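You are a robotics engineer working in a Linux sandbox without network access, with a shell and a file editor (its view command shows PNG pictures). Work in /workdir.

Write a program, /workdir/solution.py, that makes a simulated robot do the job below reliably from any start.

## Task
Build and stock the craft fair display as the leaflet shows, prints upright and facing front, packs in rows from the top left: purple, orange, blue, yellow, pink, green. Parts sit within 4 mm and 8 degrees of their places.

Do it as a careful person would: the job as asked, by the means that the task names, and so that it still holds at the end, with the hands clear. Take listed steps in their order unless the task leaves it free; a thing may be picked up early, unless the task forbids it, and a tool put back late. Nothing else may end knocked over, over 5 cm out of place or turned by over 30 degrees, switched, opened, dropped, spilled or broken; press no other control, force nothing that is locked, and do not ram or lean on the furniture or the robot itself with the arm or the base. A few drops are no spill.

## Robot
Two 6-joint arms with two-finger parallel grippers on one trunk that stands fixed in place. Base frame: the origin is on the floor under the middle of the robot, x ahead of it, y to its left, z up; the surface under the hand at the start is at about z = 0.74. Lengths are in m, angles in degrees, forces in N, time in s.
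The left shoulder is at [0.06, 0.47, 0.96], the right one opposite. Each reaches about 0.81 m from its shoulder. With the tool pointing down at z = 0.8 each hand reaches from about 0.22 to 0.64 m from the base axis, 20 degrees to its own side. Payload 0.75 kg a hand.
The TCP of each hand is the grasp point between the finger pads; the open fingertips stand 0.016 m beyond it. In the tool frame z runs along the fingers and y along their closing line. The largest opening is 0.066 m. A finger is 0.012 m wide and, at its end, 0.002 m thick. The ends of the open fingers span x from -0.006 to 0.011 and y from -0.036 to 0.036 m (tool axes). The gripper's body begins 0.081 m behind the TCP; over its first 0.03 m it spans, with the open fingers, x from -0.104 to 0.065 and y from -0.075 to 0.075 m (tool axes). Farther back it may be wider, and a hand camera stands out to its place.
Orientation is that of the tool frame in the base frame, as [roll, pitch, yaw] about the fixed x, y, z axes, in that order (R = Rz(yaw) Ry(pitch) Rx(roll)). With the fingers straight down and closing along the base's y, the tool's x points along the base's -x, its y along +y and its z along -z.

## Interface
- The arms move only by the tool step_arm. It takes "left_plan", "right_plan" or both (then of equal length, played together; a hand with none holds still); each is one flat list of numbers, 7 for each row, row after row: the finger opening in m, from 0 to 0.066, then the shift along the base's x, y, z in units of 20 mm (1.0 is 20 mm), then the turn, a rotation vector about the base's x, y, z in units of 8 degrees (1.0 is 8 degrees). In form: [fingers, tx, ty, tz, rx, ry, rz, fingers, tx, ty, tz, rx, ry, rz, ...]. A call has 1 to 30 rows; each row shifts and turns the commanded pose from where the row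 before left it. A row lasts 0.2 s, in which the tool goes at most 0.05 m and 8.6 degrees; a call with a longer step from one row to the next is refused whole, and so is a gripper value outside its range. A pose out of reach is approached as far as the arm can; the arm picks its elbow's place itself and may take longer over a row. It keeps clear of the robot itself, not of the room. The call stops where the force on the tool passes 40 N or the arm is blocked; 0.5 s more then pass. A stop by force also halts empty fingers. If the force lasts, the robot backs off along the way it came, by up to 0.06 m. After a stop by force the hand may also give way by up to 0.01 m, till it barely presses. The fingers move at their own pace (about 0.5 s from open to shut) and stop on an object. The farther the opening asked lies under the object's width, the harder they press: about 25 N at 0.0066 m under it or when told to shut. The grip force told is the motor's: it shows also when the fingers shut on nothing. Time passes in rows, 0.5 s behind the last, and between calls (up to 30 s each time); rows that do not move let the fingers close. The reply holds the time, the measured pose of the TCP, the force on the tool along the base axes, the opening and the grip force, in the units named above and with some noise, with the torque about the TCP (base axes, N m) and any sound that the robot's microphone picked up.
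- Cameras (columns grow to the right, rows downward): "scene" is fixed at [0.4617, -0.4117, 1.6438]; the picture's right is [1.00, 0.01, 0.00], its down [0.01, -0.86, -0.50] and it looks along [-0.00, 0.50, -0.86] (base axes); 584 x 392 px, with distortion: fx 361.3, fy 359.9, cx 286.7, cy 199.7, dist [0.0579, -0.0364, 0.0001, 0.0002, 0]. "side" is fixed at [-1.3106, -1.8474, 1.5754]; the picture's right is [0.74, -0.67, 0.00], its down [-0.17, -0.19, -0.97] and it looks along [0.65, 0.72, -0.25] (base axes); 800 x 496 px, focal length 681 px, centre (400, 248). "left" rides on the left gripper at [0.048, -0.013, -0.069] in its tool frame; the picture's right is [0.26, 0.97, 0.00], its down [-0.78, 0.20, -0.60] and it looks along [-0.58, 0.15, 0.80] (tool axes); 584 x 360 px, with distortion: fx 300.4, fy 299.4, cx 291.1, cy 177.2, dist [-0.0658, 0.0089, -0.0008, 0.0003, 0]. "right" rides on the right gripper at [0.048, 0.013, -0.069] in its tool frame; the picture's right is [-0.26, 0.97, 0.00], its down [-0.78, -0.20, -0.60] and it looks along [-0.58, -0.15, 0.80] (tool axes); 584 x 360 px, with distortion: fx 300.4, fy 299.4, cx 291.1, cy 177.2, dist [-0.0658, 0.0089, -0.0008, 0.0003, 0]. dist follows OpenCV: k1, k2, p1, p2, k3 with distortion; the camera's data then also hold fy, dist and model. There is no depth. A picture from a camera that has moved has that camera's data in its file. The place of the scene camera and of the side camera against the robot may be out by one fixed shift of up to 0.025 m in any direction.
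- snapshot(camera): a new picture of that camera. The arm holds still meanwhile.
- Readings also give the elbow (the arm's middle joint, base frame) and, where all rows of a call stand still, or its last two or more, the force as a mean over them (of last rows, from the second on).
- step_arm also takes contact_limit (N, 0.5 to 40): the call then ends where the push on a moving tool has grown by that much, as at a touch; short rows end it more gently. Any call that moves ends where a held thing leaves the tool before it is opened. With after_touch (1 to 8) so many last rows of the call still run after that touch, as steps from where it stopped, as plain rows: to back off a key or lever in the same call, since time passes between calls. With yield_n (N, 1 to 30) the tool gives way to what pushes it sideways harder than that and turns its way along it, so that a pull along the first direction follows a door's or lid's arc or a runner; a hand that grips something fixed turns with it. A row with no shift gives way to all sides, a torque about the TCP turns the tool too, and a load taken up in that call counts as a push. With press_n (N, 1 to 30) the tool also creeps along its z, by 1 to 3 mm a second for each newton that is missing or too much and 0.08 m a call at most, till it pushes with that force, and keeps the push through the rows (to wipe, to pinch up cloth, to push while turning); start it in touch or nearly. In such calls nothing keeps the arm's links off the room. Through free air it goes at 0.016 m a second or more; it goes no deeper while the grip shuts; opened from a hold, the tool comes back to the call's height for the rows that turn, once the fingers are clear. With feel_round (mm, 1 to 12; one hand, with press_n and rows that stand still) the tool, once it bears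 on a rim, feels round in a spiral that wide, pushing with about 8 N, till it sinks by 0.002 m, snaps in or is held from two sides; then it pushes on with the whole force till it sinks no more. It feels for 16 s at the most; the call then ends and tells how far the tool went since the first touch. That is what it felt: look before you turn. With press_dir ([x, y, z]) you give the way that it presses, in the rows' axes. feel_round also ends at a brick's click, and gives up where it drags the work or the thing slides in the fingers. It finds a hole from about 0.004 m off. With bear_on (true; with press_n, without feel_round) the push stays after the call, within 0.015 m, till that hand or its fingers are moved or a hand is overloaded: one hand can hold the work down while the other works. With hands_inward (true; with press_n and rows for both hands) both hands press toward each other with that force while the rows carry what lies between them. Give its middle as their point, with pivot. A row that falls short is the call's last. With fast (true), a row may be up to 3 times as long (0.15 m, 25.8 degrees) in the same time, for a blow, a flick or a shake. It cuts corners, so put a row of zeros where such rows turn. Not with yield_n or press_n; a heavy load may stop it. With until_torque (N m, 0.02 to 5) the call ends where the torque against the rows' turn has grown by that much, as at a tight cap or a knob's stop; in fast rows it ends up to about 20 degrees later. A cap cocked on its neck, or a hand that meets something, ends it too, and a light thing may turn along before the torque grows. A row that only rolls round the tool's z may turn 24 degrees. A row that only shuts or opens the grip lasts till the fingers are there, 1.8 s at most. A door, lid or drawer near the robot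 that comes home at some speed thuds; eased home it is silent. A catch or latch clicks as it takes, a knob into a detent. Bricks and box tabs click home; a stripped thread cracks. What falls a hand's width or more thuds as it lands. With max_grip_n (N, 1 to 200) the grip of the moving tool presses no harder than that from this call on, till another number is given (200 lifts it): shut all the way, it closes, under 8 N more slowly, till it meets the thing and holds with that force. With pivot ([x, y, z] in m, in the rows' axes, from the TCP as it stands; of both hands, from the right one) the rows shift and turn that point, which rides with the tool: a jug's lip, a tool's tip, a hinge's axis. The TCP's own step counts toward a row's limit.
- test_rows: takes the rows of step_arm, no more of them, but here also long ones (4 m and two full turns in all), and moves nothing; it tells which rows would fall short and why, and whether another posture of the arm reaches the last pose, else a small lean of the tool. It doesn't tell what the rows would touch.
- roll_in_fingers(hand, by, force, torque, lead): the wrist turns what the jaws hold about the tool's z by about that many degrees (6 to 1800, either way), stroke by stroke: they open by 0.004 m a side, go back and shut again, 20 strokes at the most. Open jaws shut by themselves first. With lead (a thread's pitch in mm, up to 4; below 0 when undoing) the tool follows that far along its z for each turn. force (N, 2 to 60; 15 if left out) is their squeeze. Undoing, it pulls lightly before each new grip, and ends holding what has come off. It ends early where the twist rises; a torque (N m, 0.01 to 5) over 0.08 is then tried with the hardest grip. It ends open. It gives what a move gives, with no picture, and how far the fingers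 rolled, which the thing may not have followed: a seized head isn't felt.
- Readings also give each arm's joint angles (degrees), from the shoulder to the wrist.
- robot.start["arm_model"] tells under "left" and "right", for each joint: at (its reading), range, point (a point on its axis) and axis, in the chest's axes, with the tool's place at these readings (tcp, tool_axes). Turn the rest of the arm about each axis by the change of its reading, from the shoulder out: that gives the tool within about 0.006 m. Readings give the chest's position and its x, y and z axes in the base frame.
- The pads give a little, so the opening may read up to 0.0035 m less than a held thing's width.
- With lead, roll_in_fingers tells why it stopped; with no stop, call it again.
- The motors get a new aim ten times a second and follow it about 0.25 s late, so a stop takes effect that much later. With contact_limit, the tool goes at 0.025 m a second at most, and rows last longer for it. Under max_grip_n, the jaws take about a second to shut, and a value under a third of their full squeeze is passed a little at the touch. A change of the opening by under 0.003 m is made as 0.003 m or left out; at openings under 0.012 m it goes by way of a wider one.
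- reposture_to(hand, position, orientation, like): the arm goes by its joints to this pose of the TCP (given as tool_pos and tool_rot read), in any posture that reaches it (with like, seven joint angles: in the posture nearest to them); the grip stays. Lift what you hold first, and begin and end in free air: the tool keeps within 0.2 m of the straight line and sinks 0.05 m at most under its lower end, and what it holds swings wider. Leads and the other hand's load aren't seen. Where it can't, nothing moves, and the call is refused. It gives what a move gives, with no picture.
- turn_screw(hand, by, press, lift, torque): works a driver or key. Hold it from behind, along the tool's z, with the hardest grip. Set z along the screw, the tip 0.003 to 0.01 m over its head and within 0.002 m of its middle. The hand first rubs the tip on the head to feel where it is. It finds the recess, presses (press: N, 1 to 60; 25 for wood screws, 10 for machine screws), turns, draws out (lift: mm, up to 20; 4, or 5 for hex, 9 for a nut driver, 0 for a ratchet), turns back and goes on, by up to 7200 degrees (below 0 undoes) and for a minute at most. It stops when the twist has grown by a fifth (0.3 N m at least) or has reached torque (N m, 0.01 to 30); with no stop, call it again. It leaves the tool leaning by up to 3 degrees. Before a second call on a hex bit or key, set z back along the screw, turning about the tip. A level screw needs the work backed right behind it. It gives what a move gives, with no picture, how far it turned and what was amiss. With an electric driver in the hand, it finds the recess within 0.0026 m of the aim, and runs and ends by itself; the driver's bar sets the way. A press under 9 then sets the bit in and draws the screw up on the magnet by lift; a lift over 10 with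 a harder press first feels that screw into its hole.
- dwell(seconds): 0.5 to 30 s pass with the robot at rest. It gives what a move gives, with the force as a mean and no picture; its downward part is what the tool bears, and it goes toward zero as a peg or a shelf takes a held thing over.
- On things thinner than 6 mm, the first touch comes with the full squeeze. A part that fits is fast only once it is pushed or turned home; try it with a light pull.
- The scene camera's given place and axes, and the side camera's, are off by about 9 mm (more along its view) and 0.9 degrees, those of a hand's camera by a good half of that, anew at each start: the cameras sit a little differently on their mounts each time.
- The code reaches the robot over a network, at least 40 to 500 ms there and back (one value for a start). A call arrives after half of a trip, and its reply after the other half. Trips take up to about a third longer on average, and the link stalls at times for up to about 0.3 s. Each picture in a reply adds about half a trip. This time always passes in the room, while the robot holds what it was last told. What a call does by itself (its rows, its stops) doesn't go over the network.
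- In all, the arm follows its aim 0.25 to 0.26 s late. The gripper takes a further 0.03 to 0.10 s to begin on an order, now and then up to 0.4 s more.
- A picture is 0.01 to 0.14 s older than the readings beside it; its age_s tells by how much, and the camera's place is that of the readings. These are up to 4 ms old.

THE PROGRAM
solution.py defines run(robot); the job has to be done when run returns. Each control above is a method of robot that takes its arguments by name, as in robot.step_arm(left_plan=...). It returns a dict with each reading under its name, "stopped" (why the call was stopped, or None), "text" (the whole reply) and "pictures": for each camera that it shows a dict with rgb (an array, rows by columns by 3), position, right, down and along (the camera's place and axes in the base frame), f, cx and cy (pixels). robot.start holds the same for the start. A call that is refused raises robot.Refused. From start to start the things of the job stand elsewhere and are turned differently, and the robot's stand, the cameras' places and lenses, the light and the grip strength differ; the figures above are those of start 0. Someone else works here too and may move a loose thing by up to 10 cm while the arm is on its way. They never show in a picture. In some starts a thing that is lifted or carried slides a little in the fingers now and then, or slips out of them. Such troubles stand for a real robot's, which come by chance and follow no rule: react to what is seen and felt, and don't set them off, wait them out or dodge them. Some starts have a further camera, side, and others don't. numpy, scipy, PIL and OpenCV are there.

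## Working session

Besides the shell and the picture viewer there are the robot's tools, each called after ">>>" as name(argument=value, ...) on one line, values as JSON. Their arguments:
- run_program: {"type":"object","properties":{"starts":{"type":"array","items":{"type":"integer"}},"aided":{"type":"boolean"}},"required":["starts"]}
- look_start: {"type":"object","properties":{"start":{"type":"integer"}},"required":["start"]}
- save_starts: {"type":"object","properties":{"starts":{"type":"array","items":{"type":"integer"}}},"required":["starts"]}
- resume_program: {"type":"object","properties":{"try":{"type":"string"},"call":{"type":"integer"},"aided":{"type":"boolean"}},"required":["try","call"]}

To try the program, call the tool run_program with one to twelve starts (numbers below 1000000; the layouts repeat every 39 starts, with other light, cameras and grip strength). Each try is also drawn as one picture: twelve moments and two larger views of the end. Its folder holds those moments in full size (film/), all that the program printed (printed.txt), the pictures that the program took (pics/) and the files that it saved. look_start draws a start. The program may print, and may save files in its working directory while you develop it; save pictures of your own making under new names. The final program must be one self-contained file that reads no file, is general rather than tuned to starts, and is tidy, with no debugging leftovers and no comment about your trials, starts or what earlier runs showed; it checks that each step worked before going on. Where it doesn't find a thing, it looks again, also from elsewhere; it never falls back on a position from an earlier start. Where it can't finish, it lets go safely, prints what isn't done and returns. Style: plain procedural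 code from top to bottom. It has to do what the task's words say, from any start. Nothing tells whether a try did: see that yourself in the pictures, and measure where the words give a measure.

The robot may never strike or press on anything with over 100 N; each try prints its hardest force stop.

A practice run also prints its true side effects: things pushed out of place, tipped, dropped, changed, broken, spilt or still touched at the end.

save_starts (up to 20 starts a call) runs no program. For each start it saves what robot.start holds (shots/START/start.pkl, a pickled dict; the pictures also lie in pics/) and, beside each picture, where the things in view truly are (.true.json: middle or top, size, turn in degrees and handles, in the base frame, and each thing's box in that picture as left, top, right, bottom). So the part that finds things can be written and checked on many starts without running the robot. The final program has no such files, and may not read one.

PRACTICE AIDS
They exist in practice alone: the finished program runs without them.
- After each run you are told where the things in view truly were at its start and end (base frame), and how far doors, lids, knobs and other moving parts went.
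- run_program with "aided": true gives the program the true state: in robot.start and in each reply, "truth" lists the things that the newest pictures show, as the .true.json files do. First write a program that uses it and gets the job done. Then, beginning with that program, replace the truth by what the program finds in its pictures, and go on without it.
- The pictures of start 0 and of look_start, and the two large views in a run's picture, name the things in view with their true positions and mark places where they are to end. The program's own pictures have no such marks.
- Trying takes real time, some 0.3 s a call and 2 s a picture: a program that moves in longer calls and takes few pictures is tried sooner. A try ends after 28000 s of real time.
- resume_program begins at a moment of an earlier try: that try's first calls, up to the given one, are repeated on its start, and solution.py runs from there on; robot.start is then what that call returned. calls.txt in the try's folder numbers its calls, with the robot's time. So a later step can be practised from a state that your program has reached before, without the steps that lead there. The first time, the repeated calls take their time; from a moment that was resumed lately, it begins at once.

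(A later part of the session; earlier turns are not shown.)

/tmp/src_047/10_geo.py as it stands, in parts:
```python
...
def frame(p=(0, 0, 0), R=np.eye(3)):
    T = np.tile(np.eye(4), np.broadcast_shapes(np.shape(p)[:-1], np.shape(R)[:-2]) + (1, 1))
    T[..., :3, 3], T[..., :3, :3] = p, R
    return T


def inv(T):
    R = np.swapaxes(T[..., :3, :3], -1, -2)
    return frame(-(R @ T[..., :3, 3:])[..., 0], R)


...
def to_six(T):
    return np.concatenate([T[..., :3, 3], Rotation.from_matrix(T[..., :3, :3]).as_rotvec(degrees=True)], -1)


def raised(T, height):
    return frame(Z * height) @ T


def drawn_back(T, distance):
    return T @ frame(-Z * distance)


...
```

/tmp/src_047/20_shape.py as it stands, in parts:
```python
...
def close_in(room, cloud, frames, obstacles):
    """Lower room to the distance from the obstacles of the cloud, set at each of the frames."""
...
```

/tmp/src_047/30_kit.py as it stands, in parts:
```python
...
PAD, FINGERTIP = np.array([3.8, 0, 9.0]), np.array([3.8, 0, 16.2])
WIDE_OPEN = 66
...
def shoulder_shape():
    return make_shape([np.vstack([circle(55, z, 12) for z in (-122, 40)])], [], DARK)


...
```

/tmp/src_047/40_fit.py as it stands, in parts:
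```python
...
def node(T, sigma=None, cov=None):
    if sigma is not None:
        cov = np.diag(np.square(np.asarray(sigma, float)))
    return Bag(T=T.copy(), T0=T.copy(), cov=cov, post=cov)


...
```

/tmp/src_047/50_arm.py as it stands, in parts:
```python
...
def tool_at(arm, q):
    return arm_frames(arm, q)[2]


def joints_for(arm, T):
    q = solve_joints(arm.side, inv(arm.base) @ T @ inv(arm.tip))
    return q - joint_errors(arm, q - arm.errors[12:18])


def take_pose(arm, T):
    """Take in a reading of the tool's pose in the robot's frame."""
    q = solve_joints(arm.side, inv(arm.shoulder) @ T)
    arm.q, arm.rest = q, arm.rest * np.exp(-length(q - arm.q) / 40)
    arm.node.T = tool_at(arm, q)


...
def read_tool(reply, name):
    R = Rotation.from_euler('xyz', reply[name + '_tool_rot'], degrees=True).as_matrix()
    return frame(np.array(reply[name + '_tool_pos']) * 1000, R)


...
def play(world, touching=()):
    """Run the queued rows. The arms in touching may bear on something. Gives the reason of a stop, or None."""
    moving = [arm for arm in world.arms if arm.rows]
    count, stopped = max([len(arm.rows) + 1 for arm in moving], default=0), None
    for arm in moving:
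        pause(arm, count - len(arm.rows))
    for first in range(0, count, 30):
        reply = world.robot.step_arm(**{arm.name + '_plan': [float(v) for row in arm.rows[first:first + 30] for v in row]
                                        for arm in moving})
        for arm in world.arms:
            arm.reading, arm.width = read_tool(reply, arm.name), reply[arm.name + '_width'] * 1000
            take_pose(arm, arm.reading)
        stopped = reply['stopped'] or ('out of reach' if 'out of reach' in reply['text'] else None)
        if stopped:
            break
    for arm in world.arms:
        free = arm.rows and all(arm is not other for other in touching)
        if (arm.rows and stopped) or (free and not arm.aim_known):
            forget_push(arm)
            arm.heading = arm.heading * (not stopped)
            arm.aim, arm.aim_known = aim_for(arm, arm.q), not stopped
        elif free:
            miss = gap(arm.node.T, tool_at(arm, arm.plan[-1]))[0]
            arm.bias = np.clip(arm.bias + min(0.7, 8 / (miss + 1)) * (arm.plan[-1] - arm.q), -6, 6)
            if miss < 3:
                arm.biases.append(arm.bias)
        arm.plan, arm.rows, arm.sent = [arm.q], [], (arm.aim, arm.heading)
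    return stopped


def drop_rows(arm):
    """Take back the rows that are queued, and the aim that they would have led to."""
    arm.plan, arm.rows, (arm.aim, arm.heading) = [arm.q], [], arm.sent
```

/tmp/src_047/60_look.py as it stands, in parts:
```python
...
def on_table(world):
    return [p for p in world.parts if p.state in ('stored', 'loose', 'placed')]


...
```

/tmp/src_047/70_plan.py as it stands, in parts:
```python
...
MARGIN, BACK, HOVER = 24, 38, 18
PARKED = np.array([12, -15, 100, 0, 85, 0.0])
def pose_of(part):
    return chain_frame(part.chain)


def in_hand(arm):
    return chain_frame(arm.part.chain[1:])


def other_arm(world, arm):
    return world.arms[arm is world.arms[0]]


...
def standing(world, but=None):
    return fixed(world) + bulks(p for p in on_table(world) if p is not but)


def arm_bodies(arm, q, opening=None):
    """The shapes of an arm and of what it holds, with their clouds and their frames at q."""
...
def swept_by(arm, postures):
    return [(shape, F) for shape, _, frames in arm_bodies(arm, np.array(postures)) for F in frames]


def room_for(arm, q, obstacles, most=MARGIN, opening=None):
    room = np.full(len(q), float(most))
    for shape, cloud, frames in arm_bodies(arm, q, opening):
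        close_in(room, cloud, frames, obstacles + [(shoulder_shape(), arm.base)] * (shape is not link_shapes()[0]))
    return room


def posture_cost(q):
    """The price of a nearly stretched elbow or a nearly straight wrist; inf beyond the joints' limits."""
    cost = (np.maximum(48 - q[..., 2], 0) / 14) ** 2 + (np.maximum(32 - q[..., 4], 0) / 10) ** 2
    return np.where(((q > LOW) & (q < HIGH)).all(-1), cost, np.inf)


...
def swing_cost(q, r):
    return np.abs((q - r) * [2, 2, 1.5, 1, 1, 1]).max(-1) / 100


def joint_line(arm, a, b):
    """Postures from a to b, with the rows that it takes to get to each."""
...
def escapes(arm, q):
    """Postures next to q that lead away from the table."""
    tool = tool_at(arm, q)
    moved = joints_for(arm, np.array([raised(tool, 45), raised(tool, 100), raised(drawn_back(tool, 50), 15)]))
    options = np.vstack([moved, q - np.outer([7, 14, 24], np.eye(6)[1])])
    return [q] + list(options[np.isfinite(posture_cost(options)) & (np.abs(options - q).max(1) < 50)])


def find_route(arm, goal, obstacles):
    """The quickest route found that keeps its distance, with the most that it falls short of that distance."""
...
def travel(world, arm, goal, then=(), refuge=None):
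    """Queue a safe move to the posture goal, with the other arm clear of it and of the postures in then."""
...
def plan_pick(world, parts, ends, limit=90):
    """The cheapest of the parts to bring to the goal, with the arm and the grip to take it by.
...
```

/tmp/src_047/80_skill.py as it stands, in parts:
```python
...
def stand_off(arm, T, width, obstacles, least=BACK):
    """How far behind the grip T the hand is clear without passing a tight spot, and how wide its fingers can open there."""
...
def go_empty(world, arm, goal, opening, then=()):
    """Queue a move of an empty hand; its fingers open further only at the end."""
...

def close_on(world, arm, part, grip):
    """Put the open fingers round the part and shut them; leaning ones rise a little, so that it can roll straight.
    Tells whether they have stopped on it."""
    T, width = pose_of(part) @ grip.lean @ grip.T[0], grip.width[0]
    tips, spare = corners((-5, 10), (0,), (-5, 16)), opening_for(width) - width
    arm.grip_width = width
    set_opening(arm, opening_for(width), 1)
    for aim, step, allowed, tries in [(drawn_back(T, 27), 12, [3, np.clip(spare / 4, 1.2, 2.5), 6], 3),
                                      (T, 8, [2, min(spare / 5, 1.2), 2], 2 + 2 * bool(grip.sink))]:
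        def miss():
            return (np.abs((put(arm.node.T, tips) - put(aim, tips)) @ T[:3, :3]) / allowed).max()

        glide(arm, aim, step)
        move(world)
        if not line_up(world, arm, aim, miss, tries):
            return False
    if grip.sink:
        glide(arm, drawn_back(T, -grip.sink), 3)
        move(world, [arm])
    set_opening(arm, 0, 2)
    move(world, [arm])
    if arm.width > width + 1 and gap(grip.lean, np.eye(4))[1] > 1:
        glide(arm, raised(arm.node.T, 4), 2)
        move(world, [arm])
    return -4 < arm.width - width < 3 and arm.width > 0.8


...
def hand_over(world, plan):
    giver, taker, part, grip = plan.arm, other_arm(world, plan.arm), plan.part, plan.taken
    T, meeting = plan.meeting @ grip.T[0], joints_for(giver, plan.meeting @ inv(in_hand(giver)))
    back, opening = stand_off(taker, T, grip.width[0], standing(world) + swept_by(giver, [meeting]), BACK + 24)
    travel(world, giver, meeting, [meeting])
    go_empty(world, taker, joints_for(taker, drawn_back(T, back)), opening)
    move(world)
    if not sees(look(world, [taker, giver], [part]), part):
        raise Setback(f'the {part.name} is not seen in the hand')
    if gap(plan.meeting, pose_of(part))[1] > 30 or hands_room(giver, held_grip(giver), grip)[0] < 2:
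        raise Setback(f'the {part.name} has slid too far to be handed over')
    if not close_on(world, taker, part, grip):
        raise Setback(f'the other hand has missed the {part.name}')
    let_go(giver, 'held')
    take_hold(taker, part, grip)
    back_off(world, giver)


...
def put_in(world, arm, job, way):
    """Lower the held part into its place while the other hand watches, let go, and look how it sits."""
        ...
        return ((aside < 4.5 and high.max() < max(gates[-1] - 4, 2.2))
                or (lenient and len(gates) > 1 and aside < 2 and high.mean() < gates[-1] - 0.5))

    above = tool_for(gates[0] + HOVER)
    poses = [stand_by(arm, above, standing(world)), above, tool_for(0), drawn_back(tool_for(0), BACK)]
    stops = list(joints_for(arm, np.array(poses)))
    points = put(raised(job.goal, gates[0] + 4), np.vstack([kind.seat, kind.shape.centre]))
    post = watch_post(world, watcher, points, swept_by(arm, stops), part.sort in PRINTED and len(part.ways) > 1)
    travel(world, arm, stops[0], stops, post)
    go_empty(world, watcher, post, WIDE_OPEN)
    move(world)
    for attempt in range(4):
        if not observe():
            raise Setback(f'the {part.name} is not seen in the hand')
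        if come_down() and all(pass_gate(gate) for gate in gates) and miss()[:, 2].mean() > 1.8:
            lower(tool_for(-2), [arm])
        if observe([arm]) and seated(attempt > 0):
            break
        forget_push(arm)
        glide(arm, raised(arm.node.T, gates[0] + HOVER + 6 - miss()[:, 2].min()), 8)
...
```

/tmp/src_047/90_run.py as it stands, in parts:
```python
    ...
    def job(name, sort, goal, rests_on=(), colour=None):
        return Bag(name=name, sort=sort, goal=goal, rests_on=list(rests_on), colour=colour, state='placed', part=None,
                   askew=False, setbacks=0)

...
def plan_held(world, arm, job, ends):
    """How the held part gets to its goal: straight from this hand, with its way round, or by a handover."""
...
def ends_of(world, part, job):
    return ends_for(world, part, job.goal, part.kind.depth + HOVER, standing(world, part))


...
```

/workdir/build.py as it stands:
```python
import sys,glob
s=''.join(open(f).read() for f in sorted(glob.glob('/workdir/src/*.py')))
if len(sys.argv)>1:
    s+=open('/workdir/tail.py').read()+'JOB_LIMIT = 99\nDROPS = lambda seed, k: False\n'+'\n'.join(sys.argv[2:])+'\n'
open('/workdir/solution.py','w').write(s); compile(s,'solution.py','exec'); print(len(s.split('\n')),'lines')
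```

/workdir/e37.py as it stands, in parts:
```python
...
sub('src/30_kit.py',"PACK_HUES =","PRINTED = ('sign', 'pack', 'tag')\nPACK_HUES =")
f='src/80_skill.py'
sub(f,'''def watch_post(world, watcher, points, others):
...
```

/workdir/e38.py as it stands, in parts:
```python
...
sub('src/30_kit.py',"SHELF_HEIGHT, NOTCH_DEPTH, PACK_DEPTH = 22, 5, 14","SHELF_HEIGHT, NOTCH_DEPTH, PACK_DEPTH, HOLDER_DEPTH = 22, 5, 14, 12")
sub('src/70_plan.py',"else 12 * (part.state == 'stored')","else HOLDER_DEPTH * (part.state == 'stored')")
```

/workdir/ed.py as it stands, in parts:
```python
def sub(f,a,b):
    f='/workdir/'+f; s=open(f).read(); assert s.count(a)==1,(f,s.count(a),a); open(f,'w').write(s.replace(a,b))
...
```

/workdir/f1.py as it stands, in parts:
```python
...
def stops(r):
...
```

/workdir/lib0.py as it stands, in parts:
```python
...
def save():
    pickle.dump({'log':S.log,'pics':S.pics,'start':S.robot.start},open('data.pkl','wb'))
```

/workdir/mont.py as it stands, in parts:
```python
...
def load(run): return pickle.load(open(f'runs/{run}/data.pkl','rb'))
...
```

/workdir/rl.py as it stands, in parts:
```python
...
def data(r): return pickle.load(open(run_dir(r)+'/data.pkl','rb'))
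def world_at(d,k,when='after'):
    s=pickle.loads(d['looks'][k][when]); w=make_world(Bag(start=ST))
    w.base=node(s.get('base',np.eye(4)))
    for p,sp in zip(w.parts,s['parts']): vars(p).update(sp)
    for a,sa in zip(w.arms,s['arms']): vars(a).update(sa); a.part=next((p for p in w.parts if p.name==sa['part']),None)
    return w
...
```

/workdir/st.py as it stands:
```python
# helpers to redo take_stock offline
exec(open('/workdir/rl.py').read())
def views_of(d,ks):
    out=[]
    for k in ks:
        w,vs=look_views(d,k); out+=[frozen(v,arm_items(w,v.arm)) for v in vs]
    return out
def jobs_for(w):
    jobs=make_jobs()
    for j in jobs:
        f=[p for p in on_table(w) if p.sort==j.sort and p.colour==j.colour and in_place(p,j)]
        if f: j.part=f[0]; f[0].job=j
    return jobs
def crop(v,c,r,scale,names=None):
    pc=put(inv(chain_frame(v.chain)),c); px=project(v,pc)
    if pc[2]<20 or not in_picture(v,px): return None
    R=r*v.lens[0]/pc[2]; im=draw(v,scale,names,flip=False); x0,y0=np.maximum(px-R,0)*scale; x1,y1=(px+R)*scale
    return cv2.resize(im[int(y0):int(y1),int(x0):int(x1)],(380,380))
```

```bash
cd /workdir; cat > h10.py <<'EOF'
exec(open('/workdir/st.py').read())
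import sys
run,k,n=sys.argv[1],int(sys.argv[2]),int(sys.argv[3])
d=data(run); w=world_at(d,k)
L,R=w.arms
rep=d['calls'][n-1][2]
for a in w.arms:
    take_pose(a,read_tool(rep,a.name)); a.plan=[a.q]; a.rows=[]
jobs=jobs_for(w); job=next(j for j in jobs if not j.part); print(job.name)
pk=[p for p in w.parts if p.name=='pack 1'][0]
ends=ends_of(w,pk,job)
print('spray',pose_of([p for p in w.parts if p.name=='spray'][0])[:3,3].round())
plan=plan_pick(w,[pk],ends)
print(plan.cost, to_six(plan.meeting).round(), plan.taken.T[0].round(2), plan.taken.width)
R.grip_width=4; R.opening=0
pk.state='held'; pk.node=node(np.eye(4)); pk.chain=[R.node,node(frame(PAD)),pk.node,node(inv(plan.grip.T[0]@frame(PAD)))]; R.part=pk
giver,taker,grip=R,L,plan.taken
T, meeting = plan.meeting @ grip.T[0], joints_for(giver, plan.meeting @ inv(in_hand(giver)))
back, opening = stand_off(taker, T, grip.width[0], standing(w) + swept_by(giver, [meeting]), BACK + 24)
print(back,opening)
print('L q',L.q.round(),L.node.T[:3,3].round(),L.opening)
travel(w, giver, meeting, [meeting])
print('L after',L.plan[-1].round(), len(L.rows))
goal=joints_for(taker, drawn_back(T, back)); print('goal',goal.round(), drawn_back(T,back)[:3,3].round())
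L.opening=min(L.opening,opening)
obs=standing(w)+swept_by(R,R.plan[-1:])
names=list(w.fixtures)+['room']*len(w.room)+['stand']+[p.name for p in on_table(w)]+['o hand','o upper','o fore','o part']
def worst(arm,q):
    best=(99,)
    for b,(shape,cloud,frames) in zip(('hand','upper','fore','part'),arm_bodies(arm,q)):
        for nm,ob in zip(names+['shoulder']*(b!='upper'),obs+[(shoulder_shape(),arm.base)]):
            room=np.full(len(q),40.); close_in(room,cloud,frames,[ob])
            if room.min()<best[0]: best=(round(room.min(),1),b,nm,int(room.argmin()),len(q))
    return best
print('start',worst(L,L.plan[-1][None]),'goal',worst(L,goal[None]))
import time; t=time.time()
route,short=find_route(L,goal,obs); print(np.round(route),short,time.time()-t)
for a,b in zip(route,route[1:]): print(worst(L,joint_line(L,a,b)[0]))
print('escapes goal'); 
for e in escapes(L,goal): print(e.round(),worst(L,e[None]),worst(L,joint_line(L,e,goal)[0]))
print('from parked'); L.plan=[PARKED]; route,short=find_route(L,goal,obs); print(np.round(route),short)
EOF
OMP_NUM_THREADS=1 python h10.py 047_start191 35 188
```

```text
purple pack
spray [-172.   -9.   -0.]
17.034364255325944 [-75. -85. 198.  43. -29.  -8.] [[-0.26  0.    0.97 -7.71]
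 [ 0.    1.    0.    0.  ]
 [-0.97  0.   -0.26 36.  ]
 [ 0.    0.    0.    1.  ]] [60]
62.0 66
L q [ 23.  38.  59.  47.  66. 108.] [ 58.  60. 233.] 16
L after [ 23.  38.  59.  47.  66. 108.] 0
goal [  80.   48.   84. -108.   83.   96.] [-159.  -96.  205.]
start (np.float64(28.8), 'hand', 'sign', 0, 1) goal (np.float64(28.7), 'hand', 'stand', 0, 1)
[[  23.   38.   59.   47.   66.  108.]
 [  23.   38.   59.   47.   66.  108.]
 [  64.   35.   85.  -37.  103.  141.]
 [  86.   46.   87. -104.   87.   96.]
 [  80.   48.   84. -108.   83.   96.]] 16.94970703125 0.5225667953491211
(np.float64(28.8), 'hand', 'sign', 0, 2)
(np.float64(11.9), 'hand', 'sign', 2, 33)
(np.float64(7.1), 'hand', 'o hand', 12, 19)
(np.float64(28.7), 'hand', 'stand', 5, 6)
escapes goal
[  80.   48.   84. -108.   83.   96.] (np.float64(28.7), 'hand', 'stand', 0, 1) (np.float64(28.7), 'hand', 'stand', 0, 2)
[  80.   43.   84. -107.   81.   91.] (np.float64(6.7), 'hand', 'o hand', 0, 1) (np.float64(6.7), 'hand', 'o hand', 0, 6)
[  80.   37.   84. -107.   79.   85.] (np.float64(-13.6), 'hand', 'o hand', 0, 1) (np.float64(-13.6), 'hand', 'o hand', 0, 11)
[  86.   46.   87. -104.   87.   96.] (np.float64(33.4), 'hand', 'stand', 0, 1) (np.float64(28.7), 'hand', 'stand', 5, 6)
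[  80.   41.   84. -108.   83.   96.] (np.float64(-0.6), 'hand', 'o hand', 0, 1) (np.float64(-0.6), 'hand', 'o hand', 0, 7)
[  80.   34.   84. -108.   83.   96.] (np.float64(-8.4), 'hand', 'o hand', 0, 1) (np.float64(-14.5), 'hand', 'o hand', 2, 12)
[  80.   24.   84. -108.   83.   96.] (np.float64(11.7), 'hand', 'o fore', 0, 1) (np.float64(-14.1), 'hand', 'o hand', 11, 20)
from parked
[[  12.  -15.  100.    0.   85.    0.]
 [  12.  -15.  100.    0.   85.    0.]
 [  58.    8.  106.  -60.  113.   87.]
 [  86.   46.   87. -104.   87.   96.]
 [  80.   48.   84. -108.   83.   96.]] 14.516700744628906
```

```bash
cd /workdir; grep -h -A1 "HAND_OVER" runs/047*/log.txt | grep -v "play\|^--" | cut -c1-130 | awk '{$1="";print}' | sed 's/ at .*//' | sort | uniq -c | sort -rn | head -30; grep -h SHORT runs/047*/log.txt | awk '{print $4}' | sort -n | tr '\n' ' '; echo;  grep -h SHORT runs/046*/log.txt | awk '{print $4}' | sort -n | tr '\n' ' '; cat g28.py
```

```text
     24  HAND_OVER lean0 sink0 w4 p[ 0 21 53] a[ 0. -0.87 -0.5 ] c[ 0. -0.5 0.87]
      9  HAND_OVER lean0 sink0 w60 p[ 0 0 54] a[1. 0. 0.] c[-0. 0. 1.]
      9  HAND_OVER lean0 sink0 w60 p[ 0 0 30] a[ 0.97 0. -0.26] c[-0.26 0. -0.97]
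      7  HAND_OVER lean0 sink0 w6 p[10 0 66] a[ 0. 0. -1.] c[-1. 0. -0.]
      3  HAND_OVER lean0 sink0 w60 p[ 0 0 30] a[ 0.97 0. -0.26] c[0.26 0. 0.97]
      2  HAND_OVER lean0 sink0 w60 p[ 0 0 38] a[ 0.97 0. -0.26] c[0.26 0. 0.97]
      2  HAND_OVER lean0 sink0 w6 p[-26 0 42] a[ 0.87 0. -0.5 ] c[-0.5 0. -0.87]
      2  HAND_OVER lean0 sink0 w20 p[ 0 12 15] a[ 0. -0.26 -0.97] c[ 0. 0.97 -0.26]
      2  HAND_OVER lean0 sink0 w20 p[ 0 -25 11] a[0. 0. 1.] c[ 0. -1. 0.]
      1  SHORT right 8.9
      1  SHORT right 3.5
      1  SHORT right 2.2
      1  SHORT right 0.3
      1  SHORT left 8.1
      1  SHORT left 6.2
      1  SHORT left 3.9
      1  SHORT left 25.2
      1  SHORT left 22.7
      1  SHORT left 2.9
      1  SHORT left 17.4
      1  SHORT left 17.0
      1  SHORT left 15.7
      1  SHORT left 15.0
      1  SHORT left 14.1
      1  HAND_OVER lean0 sink0 w6 p[46 0 90] a[ 0.26 0. -0.97] c[0.97 0. 0.26]
      1  HAND_OVER lean0 sink0 w6 p[46 0 90] a[ 0. 0. -1.] c[-1. 0. -0.]
      1  HAND_OVER lean0 sink0 w4 p[ 0 -100 54] a[ 0. 0.97 -0.26] c[0. 0.26 0.97]
      1  HAND_OVER lean0 sink0 w20 p[ 0 12 15] a[ 0. 0.5 -0.87] c[ 0. -0.87 -0.5 ]
      1  HAND_OVER lean0 sink0 w20 p[ 0 100 11] a[ 0. -0.71 -0.71] c[ 0. -0.71 0.71]
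      1  HAND_OVER lean0 sink0 w20 p[ 0 -25 11] a[0. 0.71 0.71] c[ 0. -0.71 0.71]
0.1 0.1 0.2 0.3 0.3 0.3 0.4 0.7 1.0 1.1 1.2 1.2 1.2 1.3 1.4 1.7 1.8 1.8 1.8 2.0 2.0 2.2 2.6 2.6 2.7 2.7 2.9 2.9 2.9 2.9 2.9 2.9 3.0 3.2 3.2 3.5 3.8 3.9 4.1 4.1 4.1 5.2 5.5 5.6 5.9 6.2 6.3 6.6 7.0 7.4 7.4 7.5 7.9 8.1 8.9 12.0 14.1 15.0 15.7 16.8 17.0 17.4 22.7 25.2 31.5 
0.0 0.1 0.1 0.1 0.1 0.2 0.2 0.3 0.3 0.3 0.3 0.3 0.3 0.5 0.6 0.6 0.7 0.8 0.9 1.0 1.1 1.2 1.3 1.3 1.6 1.7 1.8 1.9 1.9 2.0 2.1 2.2 2.2 2.2 2.4 2.4 2.4 2.5 2.5 2.6 2.7 2.8 2.8 2.8 2.9 3.1 3.2 3.2 3.2 3.3 3.3 3.4 3.6 3.6 3.7 3.8 3.9 3.9 4.1 4.2 4.4 4.4 4.4 5.0 6.0 6.6 6.6 7.4 7.6 7.6 7.8 7.8 9.6 10.2 17.1 exec(open('st.py').read())
import re
def gs(g): T = g.T[0]; return 'p%s a%s' % (put(T, PAD).round().astype(int), T[:3, 2].round(2))
def go(f):
    d=pickle.load(open(f+'/data.pkl','rb')); k=None; out=[]; seen=set()
    for l in open(f+'/log.txt'):
        m=re.search(r'look#(\d+)',l)
        if m: k=int(m[1])
        m=re.search(r'DO_JOB (.*) real',l)
        if m: name=m[1]
        m=re.search(r'PICK_UP (.*) (left|right) cost ([\d.]+) lean\S+ sink\S+ w\d+ (p.*) c\[',l)
        if m and name not in seen and (len(sys.argv)<3 or name in sys.argv[2]):
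            seen.add(name); w=world_at(d,k); jobs=jobs_for(w); job=next(j for j in jobs if j.name==name); p=next(p for p in w.parts if p.name==m[1])
            if p.sort!=job.sort or p.state=='missing' or holder(w): continue
            plan=plan_pick(w,[p],ends_of(w,p,job))
            new='NONE' if not plan else '%s %.1f %s %s'%(plan.arm.name,plan.cost,gs(plan.grip),'H' if plan.taken else '')
            if not plan or plan.cost>float(m[3])+1.5: out.append(f'{f[5:]} {name}: {m[2]} {m[3]} {m[4]} -> {new}')
    return '\n'.join(out)
from multiprocessing import Pool
with Pool(2) as P:
    for s in P.imap(go,sorted(sum((glob.glob(f'runs/{x}*') for x in sys.argv[1].split()),[]))):
        if s: print(s,flush=True)
```

```bash
cd /workdir; cat > h11.py <<'EOF'
exec(open('/workdir/st.py').read())
import sys,time
def setup(run,k,n,effort):
    d=data(run); w=world_at(d,k); L,R=w.arms; rep=d['calls'][n-1][2]
    for a in w.arms:
        take_pose(a,read_tool(rep,a.name)); a.plan=[a.q]; a.rows=[]
    jobs=jobs_for(w); job=next(j for j in jobs if not j.part)
    pk=[p for p in w.parts if p.name=='pack 1'][0]; ends=ends_of(w,pk,job)
    plan=plan_pick(w,[pk],ends); R.grip_width=4; R.opening=0
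    pk.state='held'; pk.node=node(np.eye(4)); pk.chain=[R.node,node(frame(PAD)),pk.node,node(inv(plan.grip.T[0]@frame(PAD)))]; R.part=pk
    out=[]
    for w.effort in effort:
        for a in w.arms: a.plan=[a.q]; a.rows=[]
        plan=plan_held(w,R,job,ends); grip=plan.taken
        T, meeting = plan.meeting @ grip.T[0], joints_for(R, plan.meeting @ inv(in_hand(R)))
        back, opening = stand_off(L, T, grip.width[0], standing(w) + swept_by(R, [meeting]), BACK + 24)
        travel(w, R, meeting, [meeting]); goal=joints_for(L, drawn_back(T, back))
        out.append(pickle.dumps((L,goal,standing(w)+swept_by(R,R.plan[-1:]),R,meeting,standing(w))))
    return out
cases=setup('047_start191',35,188,range(6))+setup('047_start197',35,181,range(6))
pickle.dump(cases,open('/tmp/cases.pkl','wb'))
EOF
OMP_NUM_THREADS=1 python h11.py
cat > h12.py <<'EOF'
exec(open('/workdir/st.py').read())
import time
cases=[pickle.loads(c) for c in pickle.load(open('/tmp/cases.pkl','rb'))]
def test(label):
    t=time.time(); print(label,[round(float(find_route(c[0],c[1],c[2])[1]),1) for c in cases],'%.1fs'%(time.time()-t))
test('now')
def mk(extra):
    def esc(arm, q):
        tool = tool_at(arm, q)
        moved = joints_for(arm, np.array([raised(tool, 45), raised(tool, 100), raised(drawn_back(tool, 50), 15)]+extra(arm,tool)))
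        options = np.vstack([moved, q - np.outer([7, 14, 24], np.eye(6)[1])])
        return [q] + list(options[np.isfinite(posture_cost(options)) & (np.abs(options - q).max(1) < 50)])
    return esc
escapes=mk(lambda a,t:[frame(-a.side*100*Y)@t]); test('side100')
escapes=mk(lambda a,t:[frame(-a.side*100*Y+30*Z)@drawn_back(t,30)]); test('side100 back')
escapes=mk(lambda a,t:[frame(-a.side*150*Y+50*Z)@t]); test('side150 up')
escapes=mk(lambda a,t:[])
out=[]
for L,goal,obs,R,meeting,table in cases:
    R.plan=[R.q]; a=find_route(L,goal,table+swept_by(R,[R.q]))[1]; b=find_route(R,meeting,table+swept_by(L,[goal]))[1]; out.append((round(float(a),1),round(float(b),1)))
print('swapped',out)
EOF
OMP_NUM_THREADS=1 python h12.py
```

```text
now [17.3, 25.6, 14.1, 22.3, 20.9, 17.6, 16.8, 22.9, 15.0, 22.7, 19.9, 17.0] 8.0s
side100 [4.2, 2.0, 0.0, 1.5, 3.2, 0.0, 1.7, 3.1, 3.0, 1.8, 3.4, 0.0] 5.5s
side100 back [0.0, 2.4, 0.0, 3.7, 0.0, 0.0, 1.0, 1.3, 3.0, 0.0, 2.4, 0.0] 5.9s
side150 up [0.0, 0.0, 0.0, 0.0, 0.0, 0.0, 0.0, 0.0, 0.0, 0.0, 0.0, 0.0] 4.5s
swapped [(0.0, 0.0), (0.0, 0.0), (0.0, 0.0), (0.0, 0.0), (0.0, 0.0), (0.0, 0.0), (0.0, 0.0), (0.0, 0.0), (0.0, 0.0), (0.0, 0.0), (0.0, 0.0), (0.0, 0.0)]
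```

```bash
cd /workdir; cat > h13.py <<'EOF'
exec(open('/workdir/st.py').read())
import time
from multiprocessing import Pool
old=escapes
def new(arm, q):
    tool = tool_at(arm, q)
    moved = joints_for(arm, np.array([raised(tool, 45), raised(tool, 100), raised(drawn_back(tool, 50), 15), frame(50*Z-arm.side*150*Y)@tool]))
    options = np.vstack([moved, q - np.outer([7, 14, 24], np.eye(6)[1])])
    return [q] + list(options[np.isfinite(posture_cost(options)) & (np.abs(options - q).max(1) < 50)])
def go(f):
    global escapes
    d=pickle.load(open(f+'/data.pkl','rb')); out=[]
    for k in range(6,len(d['looks'])-1):
        w0=world_at(d,k); w=world_at(d,k+1,'before')
        for a,a0 in zip(w.arms,w0.arms):
            if np.abs(a.q-a0.q).max()>45:
                start=a0.q
                if a.part and not a0.part: start=joints_for(a,raised(tool_at(a,a0.q),10))
                o=other_arm(w,a); a.plan=[start]; a.opening=min(a.opening,a0.opening); obs=standing(w)+swept_by(o,[o.q])
                if room_for(a,start[None],obs)[0]<3: continue
                r=[]
                for escapes in (old,new):
                    t=time.time(); route,short=find_route(a,a.q,obs); r+=[short,swing_cost(np.array(route[:-1]), np.array(route[1:])).sum(),time.time()-t]
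                out.append(r)
    return out
with Pool(2) as P: r=np.array(sum(P.map(go,sorted(glob.glob('runs/047*'))[:12]),[]))
np.save('/tmp/r13.npy',r); print(len(r),r.clip(0).mean(0).round(2))
for th in (0,2,4,8,14): print(th,(r[:,0]>th).sum(),(r[:,3]>th).sum())
print('worse',r[r[:,3]>r[:,0].clip(0)+1][:,[0,3]].round(1).tolist()); print('better',r[r[:,0]>r[:,3].clip(0)+1][:,[0,3]].round(1).tolist())
EOF
time OMP_NUM_THREADS=1 python h13.py
```

```text
448 [0.4  1.25 0.12 0.33 1.25 0.11]
0 33 30
2 20 17
4 11 9
8 8 6
14 4 4
worse []
better [[11.2, 0.0], [6.9, 0.0], [1.9, 0.0], [9.4, 4.1], [3.0, 0.4], [24.2, 21.5]]
real	1m6.990s
user	2m7.833s
sys	0m0.496s
```

```bash
cd /workdir; cat > /tmp/e.py <<'EOF'
exec(open('ed.py').read())
sub('src/70_plan.py','''    """Postures next to q that lead away from the table."""
    tool = tool_at(arm, q)
    moved = joints_for(arm, np.array([raised(tool, 45), raised(tool, 100), raised(drawn_back(tool, 50), 15)]))
''','''    """Postures next to q that lead away from the table, or out from under the other hand."""
    tool = tool_at(arm, q)
    aside = frame(50 * Z - 150 * arm.side * Y) @ tool
    moved = joints_for(arm, np.array([raised(tool, 45), raised(tool, 100), raised(drawn_back(tool, 50), 15), aside]))
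''')
EOF
python /tmp/e.py; sed -i "s/^test('now')/test('now'); sys.exit()/" h12.py; sed -i '1a import sys' h12.py; OMP_NUM_THREADS=1 python h12.py
cat > h14.py <<'EOF'
exec(open('/workdir/st.py').read())
d=data('047_start196'); w=world_at(d,16); L,R=w.arms; rep=d['calls'][72-1][2]
for a in w.arms: take_pose(a,read_tool(rep,a.name)); a.plan=[a.q]; a.rows=[]
jobs=jobs_for(w); job=next(j for j in jobs if not j.part); print(job.name)
w2=world_at(d,17,'before'); held=in_hand(w2.arms[1])
pk=[p for p in w.parts if p.name=='side 2'][0]; R.grip_width=6; R.opening=0
pk.state='held'; pk.node=node(np.eye(4)); pk.chain=[R.node,node(held)]; R.part=pk
class Stop(Exception): pass
def move(*a): raise Stop
_fr=find_route
def find_route(arm,goal,obs):
    r=_fr(arm,goal,obs); print('   route',arm.name,arm.plan[-1].round(),goal.round(),tool_at(arm,arm.plan[-1])[:3,3].round(),tool_at(arm,goal)[:3,3].round(),round(float(r[1]),1)); return r
for w.effort in range(4):
    for a in w.arms: a.plan=[a.q]; a.rows=[]
    try: put_in(w,R,job,0)
    except Stop: print('ok')
    except Setback as e: print(e)
EOF
OMP_NUM_THREADS=1 python h14.py
```

```text
now [0.0, 0.0, 0.0, 0.0, 0.0, 0.0, 0.0, 0.0, 0.0, 0.0, 0.0, 0.0] 4.7s
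right side
   route right [ 37.  29.  92. -30.  38.  59.] [ 52.  50.  52. -28.  62.  64.] [  24. -253.  116.] [  9. -85. 120.] 0.0
   route left [36. 50. 31. -3. 95. 33.] [  63.   36.  108. -162.   22. -127.] [ 37.  80. 207.] [-160.  -86.   76.] 16.8
no free way for the left arm
   route right [ 37.  29.  92. -30.  38.  59.] [ 52.  50.  52. -28.  62.  64.] [  24. -253.  116.] [  9. -85. 120.] 0.0
   route left [36. 50. 31. -3. 95. 33.] [ 70.  43.  94. -79.  65.  24.] [ 37.  80. 207.] [-104.   17.   88.] 0.0
ok
   route right [ 37.  29.  92. -30.  38.  59.] [ 52.  50.  52. -28.  62.  64.] [  24. -253.  116.] [  9. -85. 120.] 0.0
   route left [36. 50. 31. -3. 95. 33.] [ 68.  40.  96. -67.  54.  33.] [ 37.  80. 207.] [-117.   14.   67.] 9.0
ok
   route right [ 37.  29.  92. -30.  38.  59.] [ 52.  50.  52. -28.  62.  64.] [  24. -253.  116.] [  9. -85. 120.] 0.0
   route left [36. 50. 31. -3. 95. 33.] [ 71.  46.  82. -55.  67.  29.] [ 37.  80. 207.] [-130.   -6.   69.] 14.1
no free way for the left arm
```

```bash
cd /workdir; cat >> h14.py <<'EOF'
names=list(w.fixtures)+['room']*len(w.room)+['stand']+[p.name for p in on_table(w)]+['o hand','o upper','o fore','o part']
def worst(arm,q,obs):
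    best=(99,)
    for b,(shape,cloud,frames) in zip(('hand','upper','fore','part'),arm_bodies(arm,q)):
        for nm,ob in zip(names+['shoulder']*(b!='upper'),obs+[(shoulder_shape(),arm.base)]):
            room=np.full(len(q),40.); close_in(room,cloud,frames,[ob])
            if room.min()<best[0]: best=(float(round(room.min(),1)),b,nm,int(room.argmin()),len(q))
    return best
def find_route(arm,goal,obs):
    r=_fr(arm,goal,obs)
    if r[1]>4:
        print(round(float(r[1]),1),[worst(arm,joint_line(arm,a,b)[0],obs) for a,b in zip(r[0],r[0][1:])])
        for e in escapes(arm,goal): print('   ',e.round(),worst(arm,e[None],obs),worst(arm,joint_line(arm,e,goal)[0],obs))
        print('  without other', _fr(arm,goal,obs[:-4])[1])
    return r
for w.effort in (0,2,3):
    for a in w.arms: a.plan=[a.q]; a.rows=[]
    try: put_in(w,R,job,0)
    except Stop: print('ok')
    except Setback as e: print(e)
EOF
OMP_NUM_THREADS=1 python h14.py | tail -n +13
```

```text
no free way for the left arm
21.0 [(26.1, 'hand', 'side 1', 0, 2), (25.5, 'hand', 'side 1', 2, 43), (3.0, 'hand', 'o hand', 15, 24), (37.2, 'hand', 'mat', 9, 10)]
    [  63.   36.  108. -162.   22. -127.] (37.2, 'hand', 'mat', 0, 1) (37.2, 'hand', 'mat', 0, 2)
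    [  63.   29.  108. -157.   16. -133.] (40.0, 'hand', 'table', 0, 1) (37.2, 'hand', 'mat', 6, 7)
    [  64.   24.  119. -160.   22. -129.] (40.0, 'hand', 'table', 0, 1) (37.2, 'hand', 'mat', 9, 10)
    [  63.   29.  108. -162.   22. -127.] (40.0, 'hand', 'table', 0, 1) (37.2, 'hand', 'mat', 6, 7)
    [  63.   22.  108. -162.   22. -127.] (6.5, 'hand', 'o fore', 0, 1) (6.5, 'hand', 'o fore', 0, 12)
    [  63.   12.  108. -162.   22. -127.] (-1.8, 'hand', 'o fore', 0, 1) (-11.6, 'hand', 'o fore', 4, 20)
  without other 0.0
no free way for the left arm
9.0 [(26.1, 'hand', 'side 1', 0, 2), (26.1, 'hand', 'side 1', 0, 40), (15.0, 'hand', 'o hand', 19, 27), (30.0, 'hand', 'mat', 0, 2)]
    [ 68.  40.  96. -67.  54.  33.] (30.0, 'hand', 'mat', 0, 1) (30.0, 'hand', 'mat', 0, 2)
    [ 68.  34.  96. -63.  56.  26.] (40.0, 'hand', 'table', 0, 1) (30.0, 'hand', 'mat', 5, 6)
    [ 68.  28.  94. -59.  60.  18.] (19.2, 'hand', 'o fore', 0, 1) (19.2, 'hand', 'o fore', 0, 11)
    [ 73.  33.  98. -62.  59.  29.] (32.5, 'hand', 'stand', 0, 1) (30.0, 'hand', 'mat', 6, 7)
    [ 58.  15. 129. -80.  45.  41.] (17.7, 'hand', 'tag', 0, 1) (4.9, 'hand', 'tag', 8, 20)
    [ 68.  33.  96. -67.  54.  33.] (40.0, 'hand', 'table', 0, 1) (30.0, 'hand', 'mat', 6, 7)
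    [ 68.  26.  96. -67.  54.  33.] (15.6, 'hand', 'o hand', 0, 1) (15.6, 'hand', 'o hand', 0, 12)
    [ 68.  16.  96. -67.  54.  33.] (24.5, 'hand', 'o fore', 0, 1) (14.8, 'hand', 'o hand', 8, 20)
  without other 0.0
ok
14.1 [(26.1, 'hand', 'side 1', 0, 19), (19.4, 'hand', 'tag', 33, 34), (9.9, 'hand', 'tag', 6, 22)]
    [ 71.  46.  82. -55.  67.  29.] (31.8, 'hand', 'mat', 0, 1) (31.8, 'hand', 'mat', 0, 2)
    [ 71.  41.  81. -53.  70.  24.] (30.5, 'hand', 'o hand', 0, 1) (29.9, 'hand', 'o hand', 1, 5)
    [ 71.  35.  79. -51.  74.  18.] (7.0, 'hand', 'o fore', 0, 1) (7.0, 'hand', 'o fore', 0, 9)
    [ 75.  41.  81. -51.  73.  26.] (34.9, 'hand', 'stand', 0, 1) (31.8, 'hand', 'mat', 4, 5)
    [ 63.  20. 119. -64.  56.  37.] (19.4, 'hand', 'tag', 0, 1) (9.9, 'hand', 'tag', 6, 22)
    [ 71.  39.  82. -55.  67.  29.] (29.6, 'hand', 'o hand', 0, 1) (27.3, 'hand', 'o hand', 2, 7)
    [ 71.  32.  82. -55.  67.  29.] (-3.4, 'hand', 'o fore', 0, 1) (-5.3, 'hand', 'o fore', 2, 12)
    [ 71.  22.  82. -55.  67.  29.] (21.8, 'hand', 'o fore', 0, 1) (-5.4, 'hand', 'o fore', 10, 20)
  without other 0.0
no free way for the left arm
```

```bash
cd /workdir; cat > /tmp/e.py <<'EOF'
exec(open('ed.py').read())
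sub('src/80_skill.py','''def close_on(world, arm, part, grip):''','''def gather(world, arm, stops, post, opening, refuge=None):
    """Move the loaded arm to the first of its stops, and the empty one to its post: afterwards, or before if it can't get by."""
    other = other_arm(world, arm)
    try:
        travel(world, arm, stops[0], stops, refuge)
        go_empty(world, other, post, opening)
    except Setback:
        drop_rows(world)
        go_empty(world, other, post, opening, [post])
        travel(world, arm, stops[0])
    move(world)


def close_on(world, arm, part, grip):''')
sub('src/80_skill.py','''    travel(world, giver, meeting, [meeting])
    go_empty(world, taker, joints_for(taker, drawn_back(T, back)), opening)
    move(world)
''','''    gather(world, giver, [meeting], joints_for(taker, drawn_back(T, back)), opening)
''')
sub('src/80_skill.py','''    travel(world, arm, stops[0], stops, post)
    go_empty(world, watcher, post, WIDE_OPEN)
    move(world)
''','''    gather(world, arm, stops, post, WIDE_OPEN, post)
''')
sub('src/80_skill.py','''    for arm in world.arms:
        drop_rows(arm)
    for arm in world.arms:
        if arm.grip_width''','''    drop_rows(world)
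    for arm in world.arms:
        if arm.grip_width''')
sub('src/50_arm.py','''def drop_rows(arm):
    """Take back the rows that are queued, and the aim that they would have led to."""
    arm.plan, arm.rows, (arm.aim, arm.heading) = [arm.q], [], arm.sent
''','''def drop_rows(world):
    """Take back the rows that are queued, and the aims that they would have led to."""
    for arm in world.arms:
        arm.plan, arm.rows, (arm.aim, arm.heading) = [arm.q], [], arm.sent
''')
EOF
python /tmp/e.py; grep -n "drop_rows" src/*; 
python - <<'EOF'
s=open('/workdir/h14.py').read().split("names=list")[0]
s=s.replace("    except Stop: print('ok')","""    except Stop:
        n=max(len(L.plan),len(R.plan)); P=[a.plan+a.plan[-1:]*(n-len(a.plan)) for a in w.arms]
        print('ok',len(L.rows),len(R.rows),'apart',min(room_for(L,P[0][t][None],swept_by(R,[P[1][t]]),60)[0] for t in range(n)).round(1))""")
open('/workdir/h14.py','w').write(s)
EOF
OMP_NUM_THREADS=1 python h14.py
```

```text
src/50_arm.py:219:def drop_rows(world):
src/80_skill.py:73:        drop_rows(world)
src/80_skill.py:295:    drop_rows(world)
right side
   route right [ 37.  29.  92. -30.  38.  59.] [ 52.  50.  52. -28.  62.  64.] [  24. -253.  116.] [  9. -85. 120.] 0.0
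   route left [36. 50. 31. -3. 95. 33.] [  63.   36.  108. -162.   22. -127.] [ 37.  80. 207.] [-160.  -86.   76.] 16.8
   route left [36. 50. 31. -3. 95. 33.] [  63.   36.  108. -162.   22. -127.] [ 37.  80. 207.] [-160.  -86.   76.] 0.0
   route right [ 37.  29.  92. -30.  38.  59.] [ 52.  50.  52. -28.  62.  64.] [  24. -253.  116.] [  9. -85. 120.] 0.0
ok 49 55 apart 55.2
   route right [ 37.  29.  92. -30.  38.  59.] [ 52.  50.  52. -28.  62.  64.] [  24. -253.  116.] [  9. -85. 120.] 0.0
   route left [36. 50. 31. -3. 95. 33.] [ 70.  43.  94. -79.  65.  24.] [ 37.  80. 207.] [-104.   17.   88.] 6.8
ok 36 9 apart 33.4
   route right [ 37.  29.  92. -30.  38.  59.] [ 52.  50.  52. -28.  62.  64.] [  24. -253.  116.] [  9. -85. 120.] 0.0
   route left [36. 50. 31. -3. 95. 33.] [ 68.  40.  96. -67.  54.  33.] [ 37.  80. 207.] [-117.   14.   67.] 9.0
ok 42 9 apart 19.7
   route right [ 37.  29.  92. -30.  38.  59.] [ 52.  50.  52. -28.  62.  64.] [  24. -253.  116.] [  9. -85. 120.] 0.0
   route left [36. 50. 31. -3. 95. 33.] [ 71.  46.  82. -55.  67.  29.] [ 37.  80. 207.] [-130.   -6.   69.] 14.1
   route left [36. 50. 31. -3. 95. 33.] [ 71.  46.  82. -55.  67.  29.] [ 37.  80. 207.] [-130.   -6.   69.] 0.0
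   route right [ 37.  29.  92. -30.  38.  59.] [ 52.  50.  52. -28.  62.  64.] [  24. -253.  116.] [  9. -85. 120.] 0.0
ok 17 23 apart 35.3
```

```bash
cd /workdir; python build.py; python unused.py; python -m pyflakes solution.py 2>&1 | head; awk 'length>140' solution.py | wc -l; wc solution.py; rm -rf /tmp/src_048; cp -r src /tmp/src_048; cp solution.py /tmp/final_048.py; head -40 solution.py; tail -5 solution.py
```

```text
2565 lines
unused arg spray_guesses kind
longest 140 12
python3.13: No module named pyflakes
0
  2564  16621 127266 solution.py
"""Build and stock the craft fair display.

The scene camera finds the board. The hand cameras then fit the outlines of the kit to their pictures, which gives
the parts' poses and the arms' true places. Each part is picked up, handed over if need be, and lowered into its
slot while the other hand watches. After any setback, and at the end, the whole table is looked over again.
"""
import itertools
from functools import lru_cache
from types import SimpleNamespace as Bag

import cv2
import numpy as np
from scipy.ndimage import gaussian_filter, map_coordinates
from scipy.optimize import least_squares, linear_sum_assignment
from scipy.spatial import ConvexHull
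from scipy.spatial.transform import Rotation


# ---------------------------------------------------------------- rigid motions (mm, 4x4)

X, Y, Z = np.eye(3)


def length(v):
    return np.linalg.norm(v, axis=-1)


def unit(v):
    v = np.asarray(v, float)
    return v / (length(v)[..., None] + 1e-12)


def turn(axis, degrees):
    return Rotation.from_rotvec(np.multiply.outer(degrees, axis), degrees=True).as_matrix()


def spin(axis, degrees):
    i, j, a = (axis + 1) % 3, (axis + 2) % 3, np.radians(degrees)
    T = np.tile(np.eye(4), np.shape(a) + (1, 1))
    T[..., i, i] = T[..., j, j] = np.cos(a)
    world, jobs = make_world(robot), make_jobs()
    build(world, jobs)
    withdraw(world, jobs)
    undone = [job.name for job in jobs if not job.part or job.askew]
    print('Not done: ' + ', '.join(undone) if undone else 'The display is built and stocked.')
```

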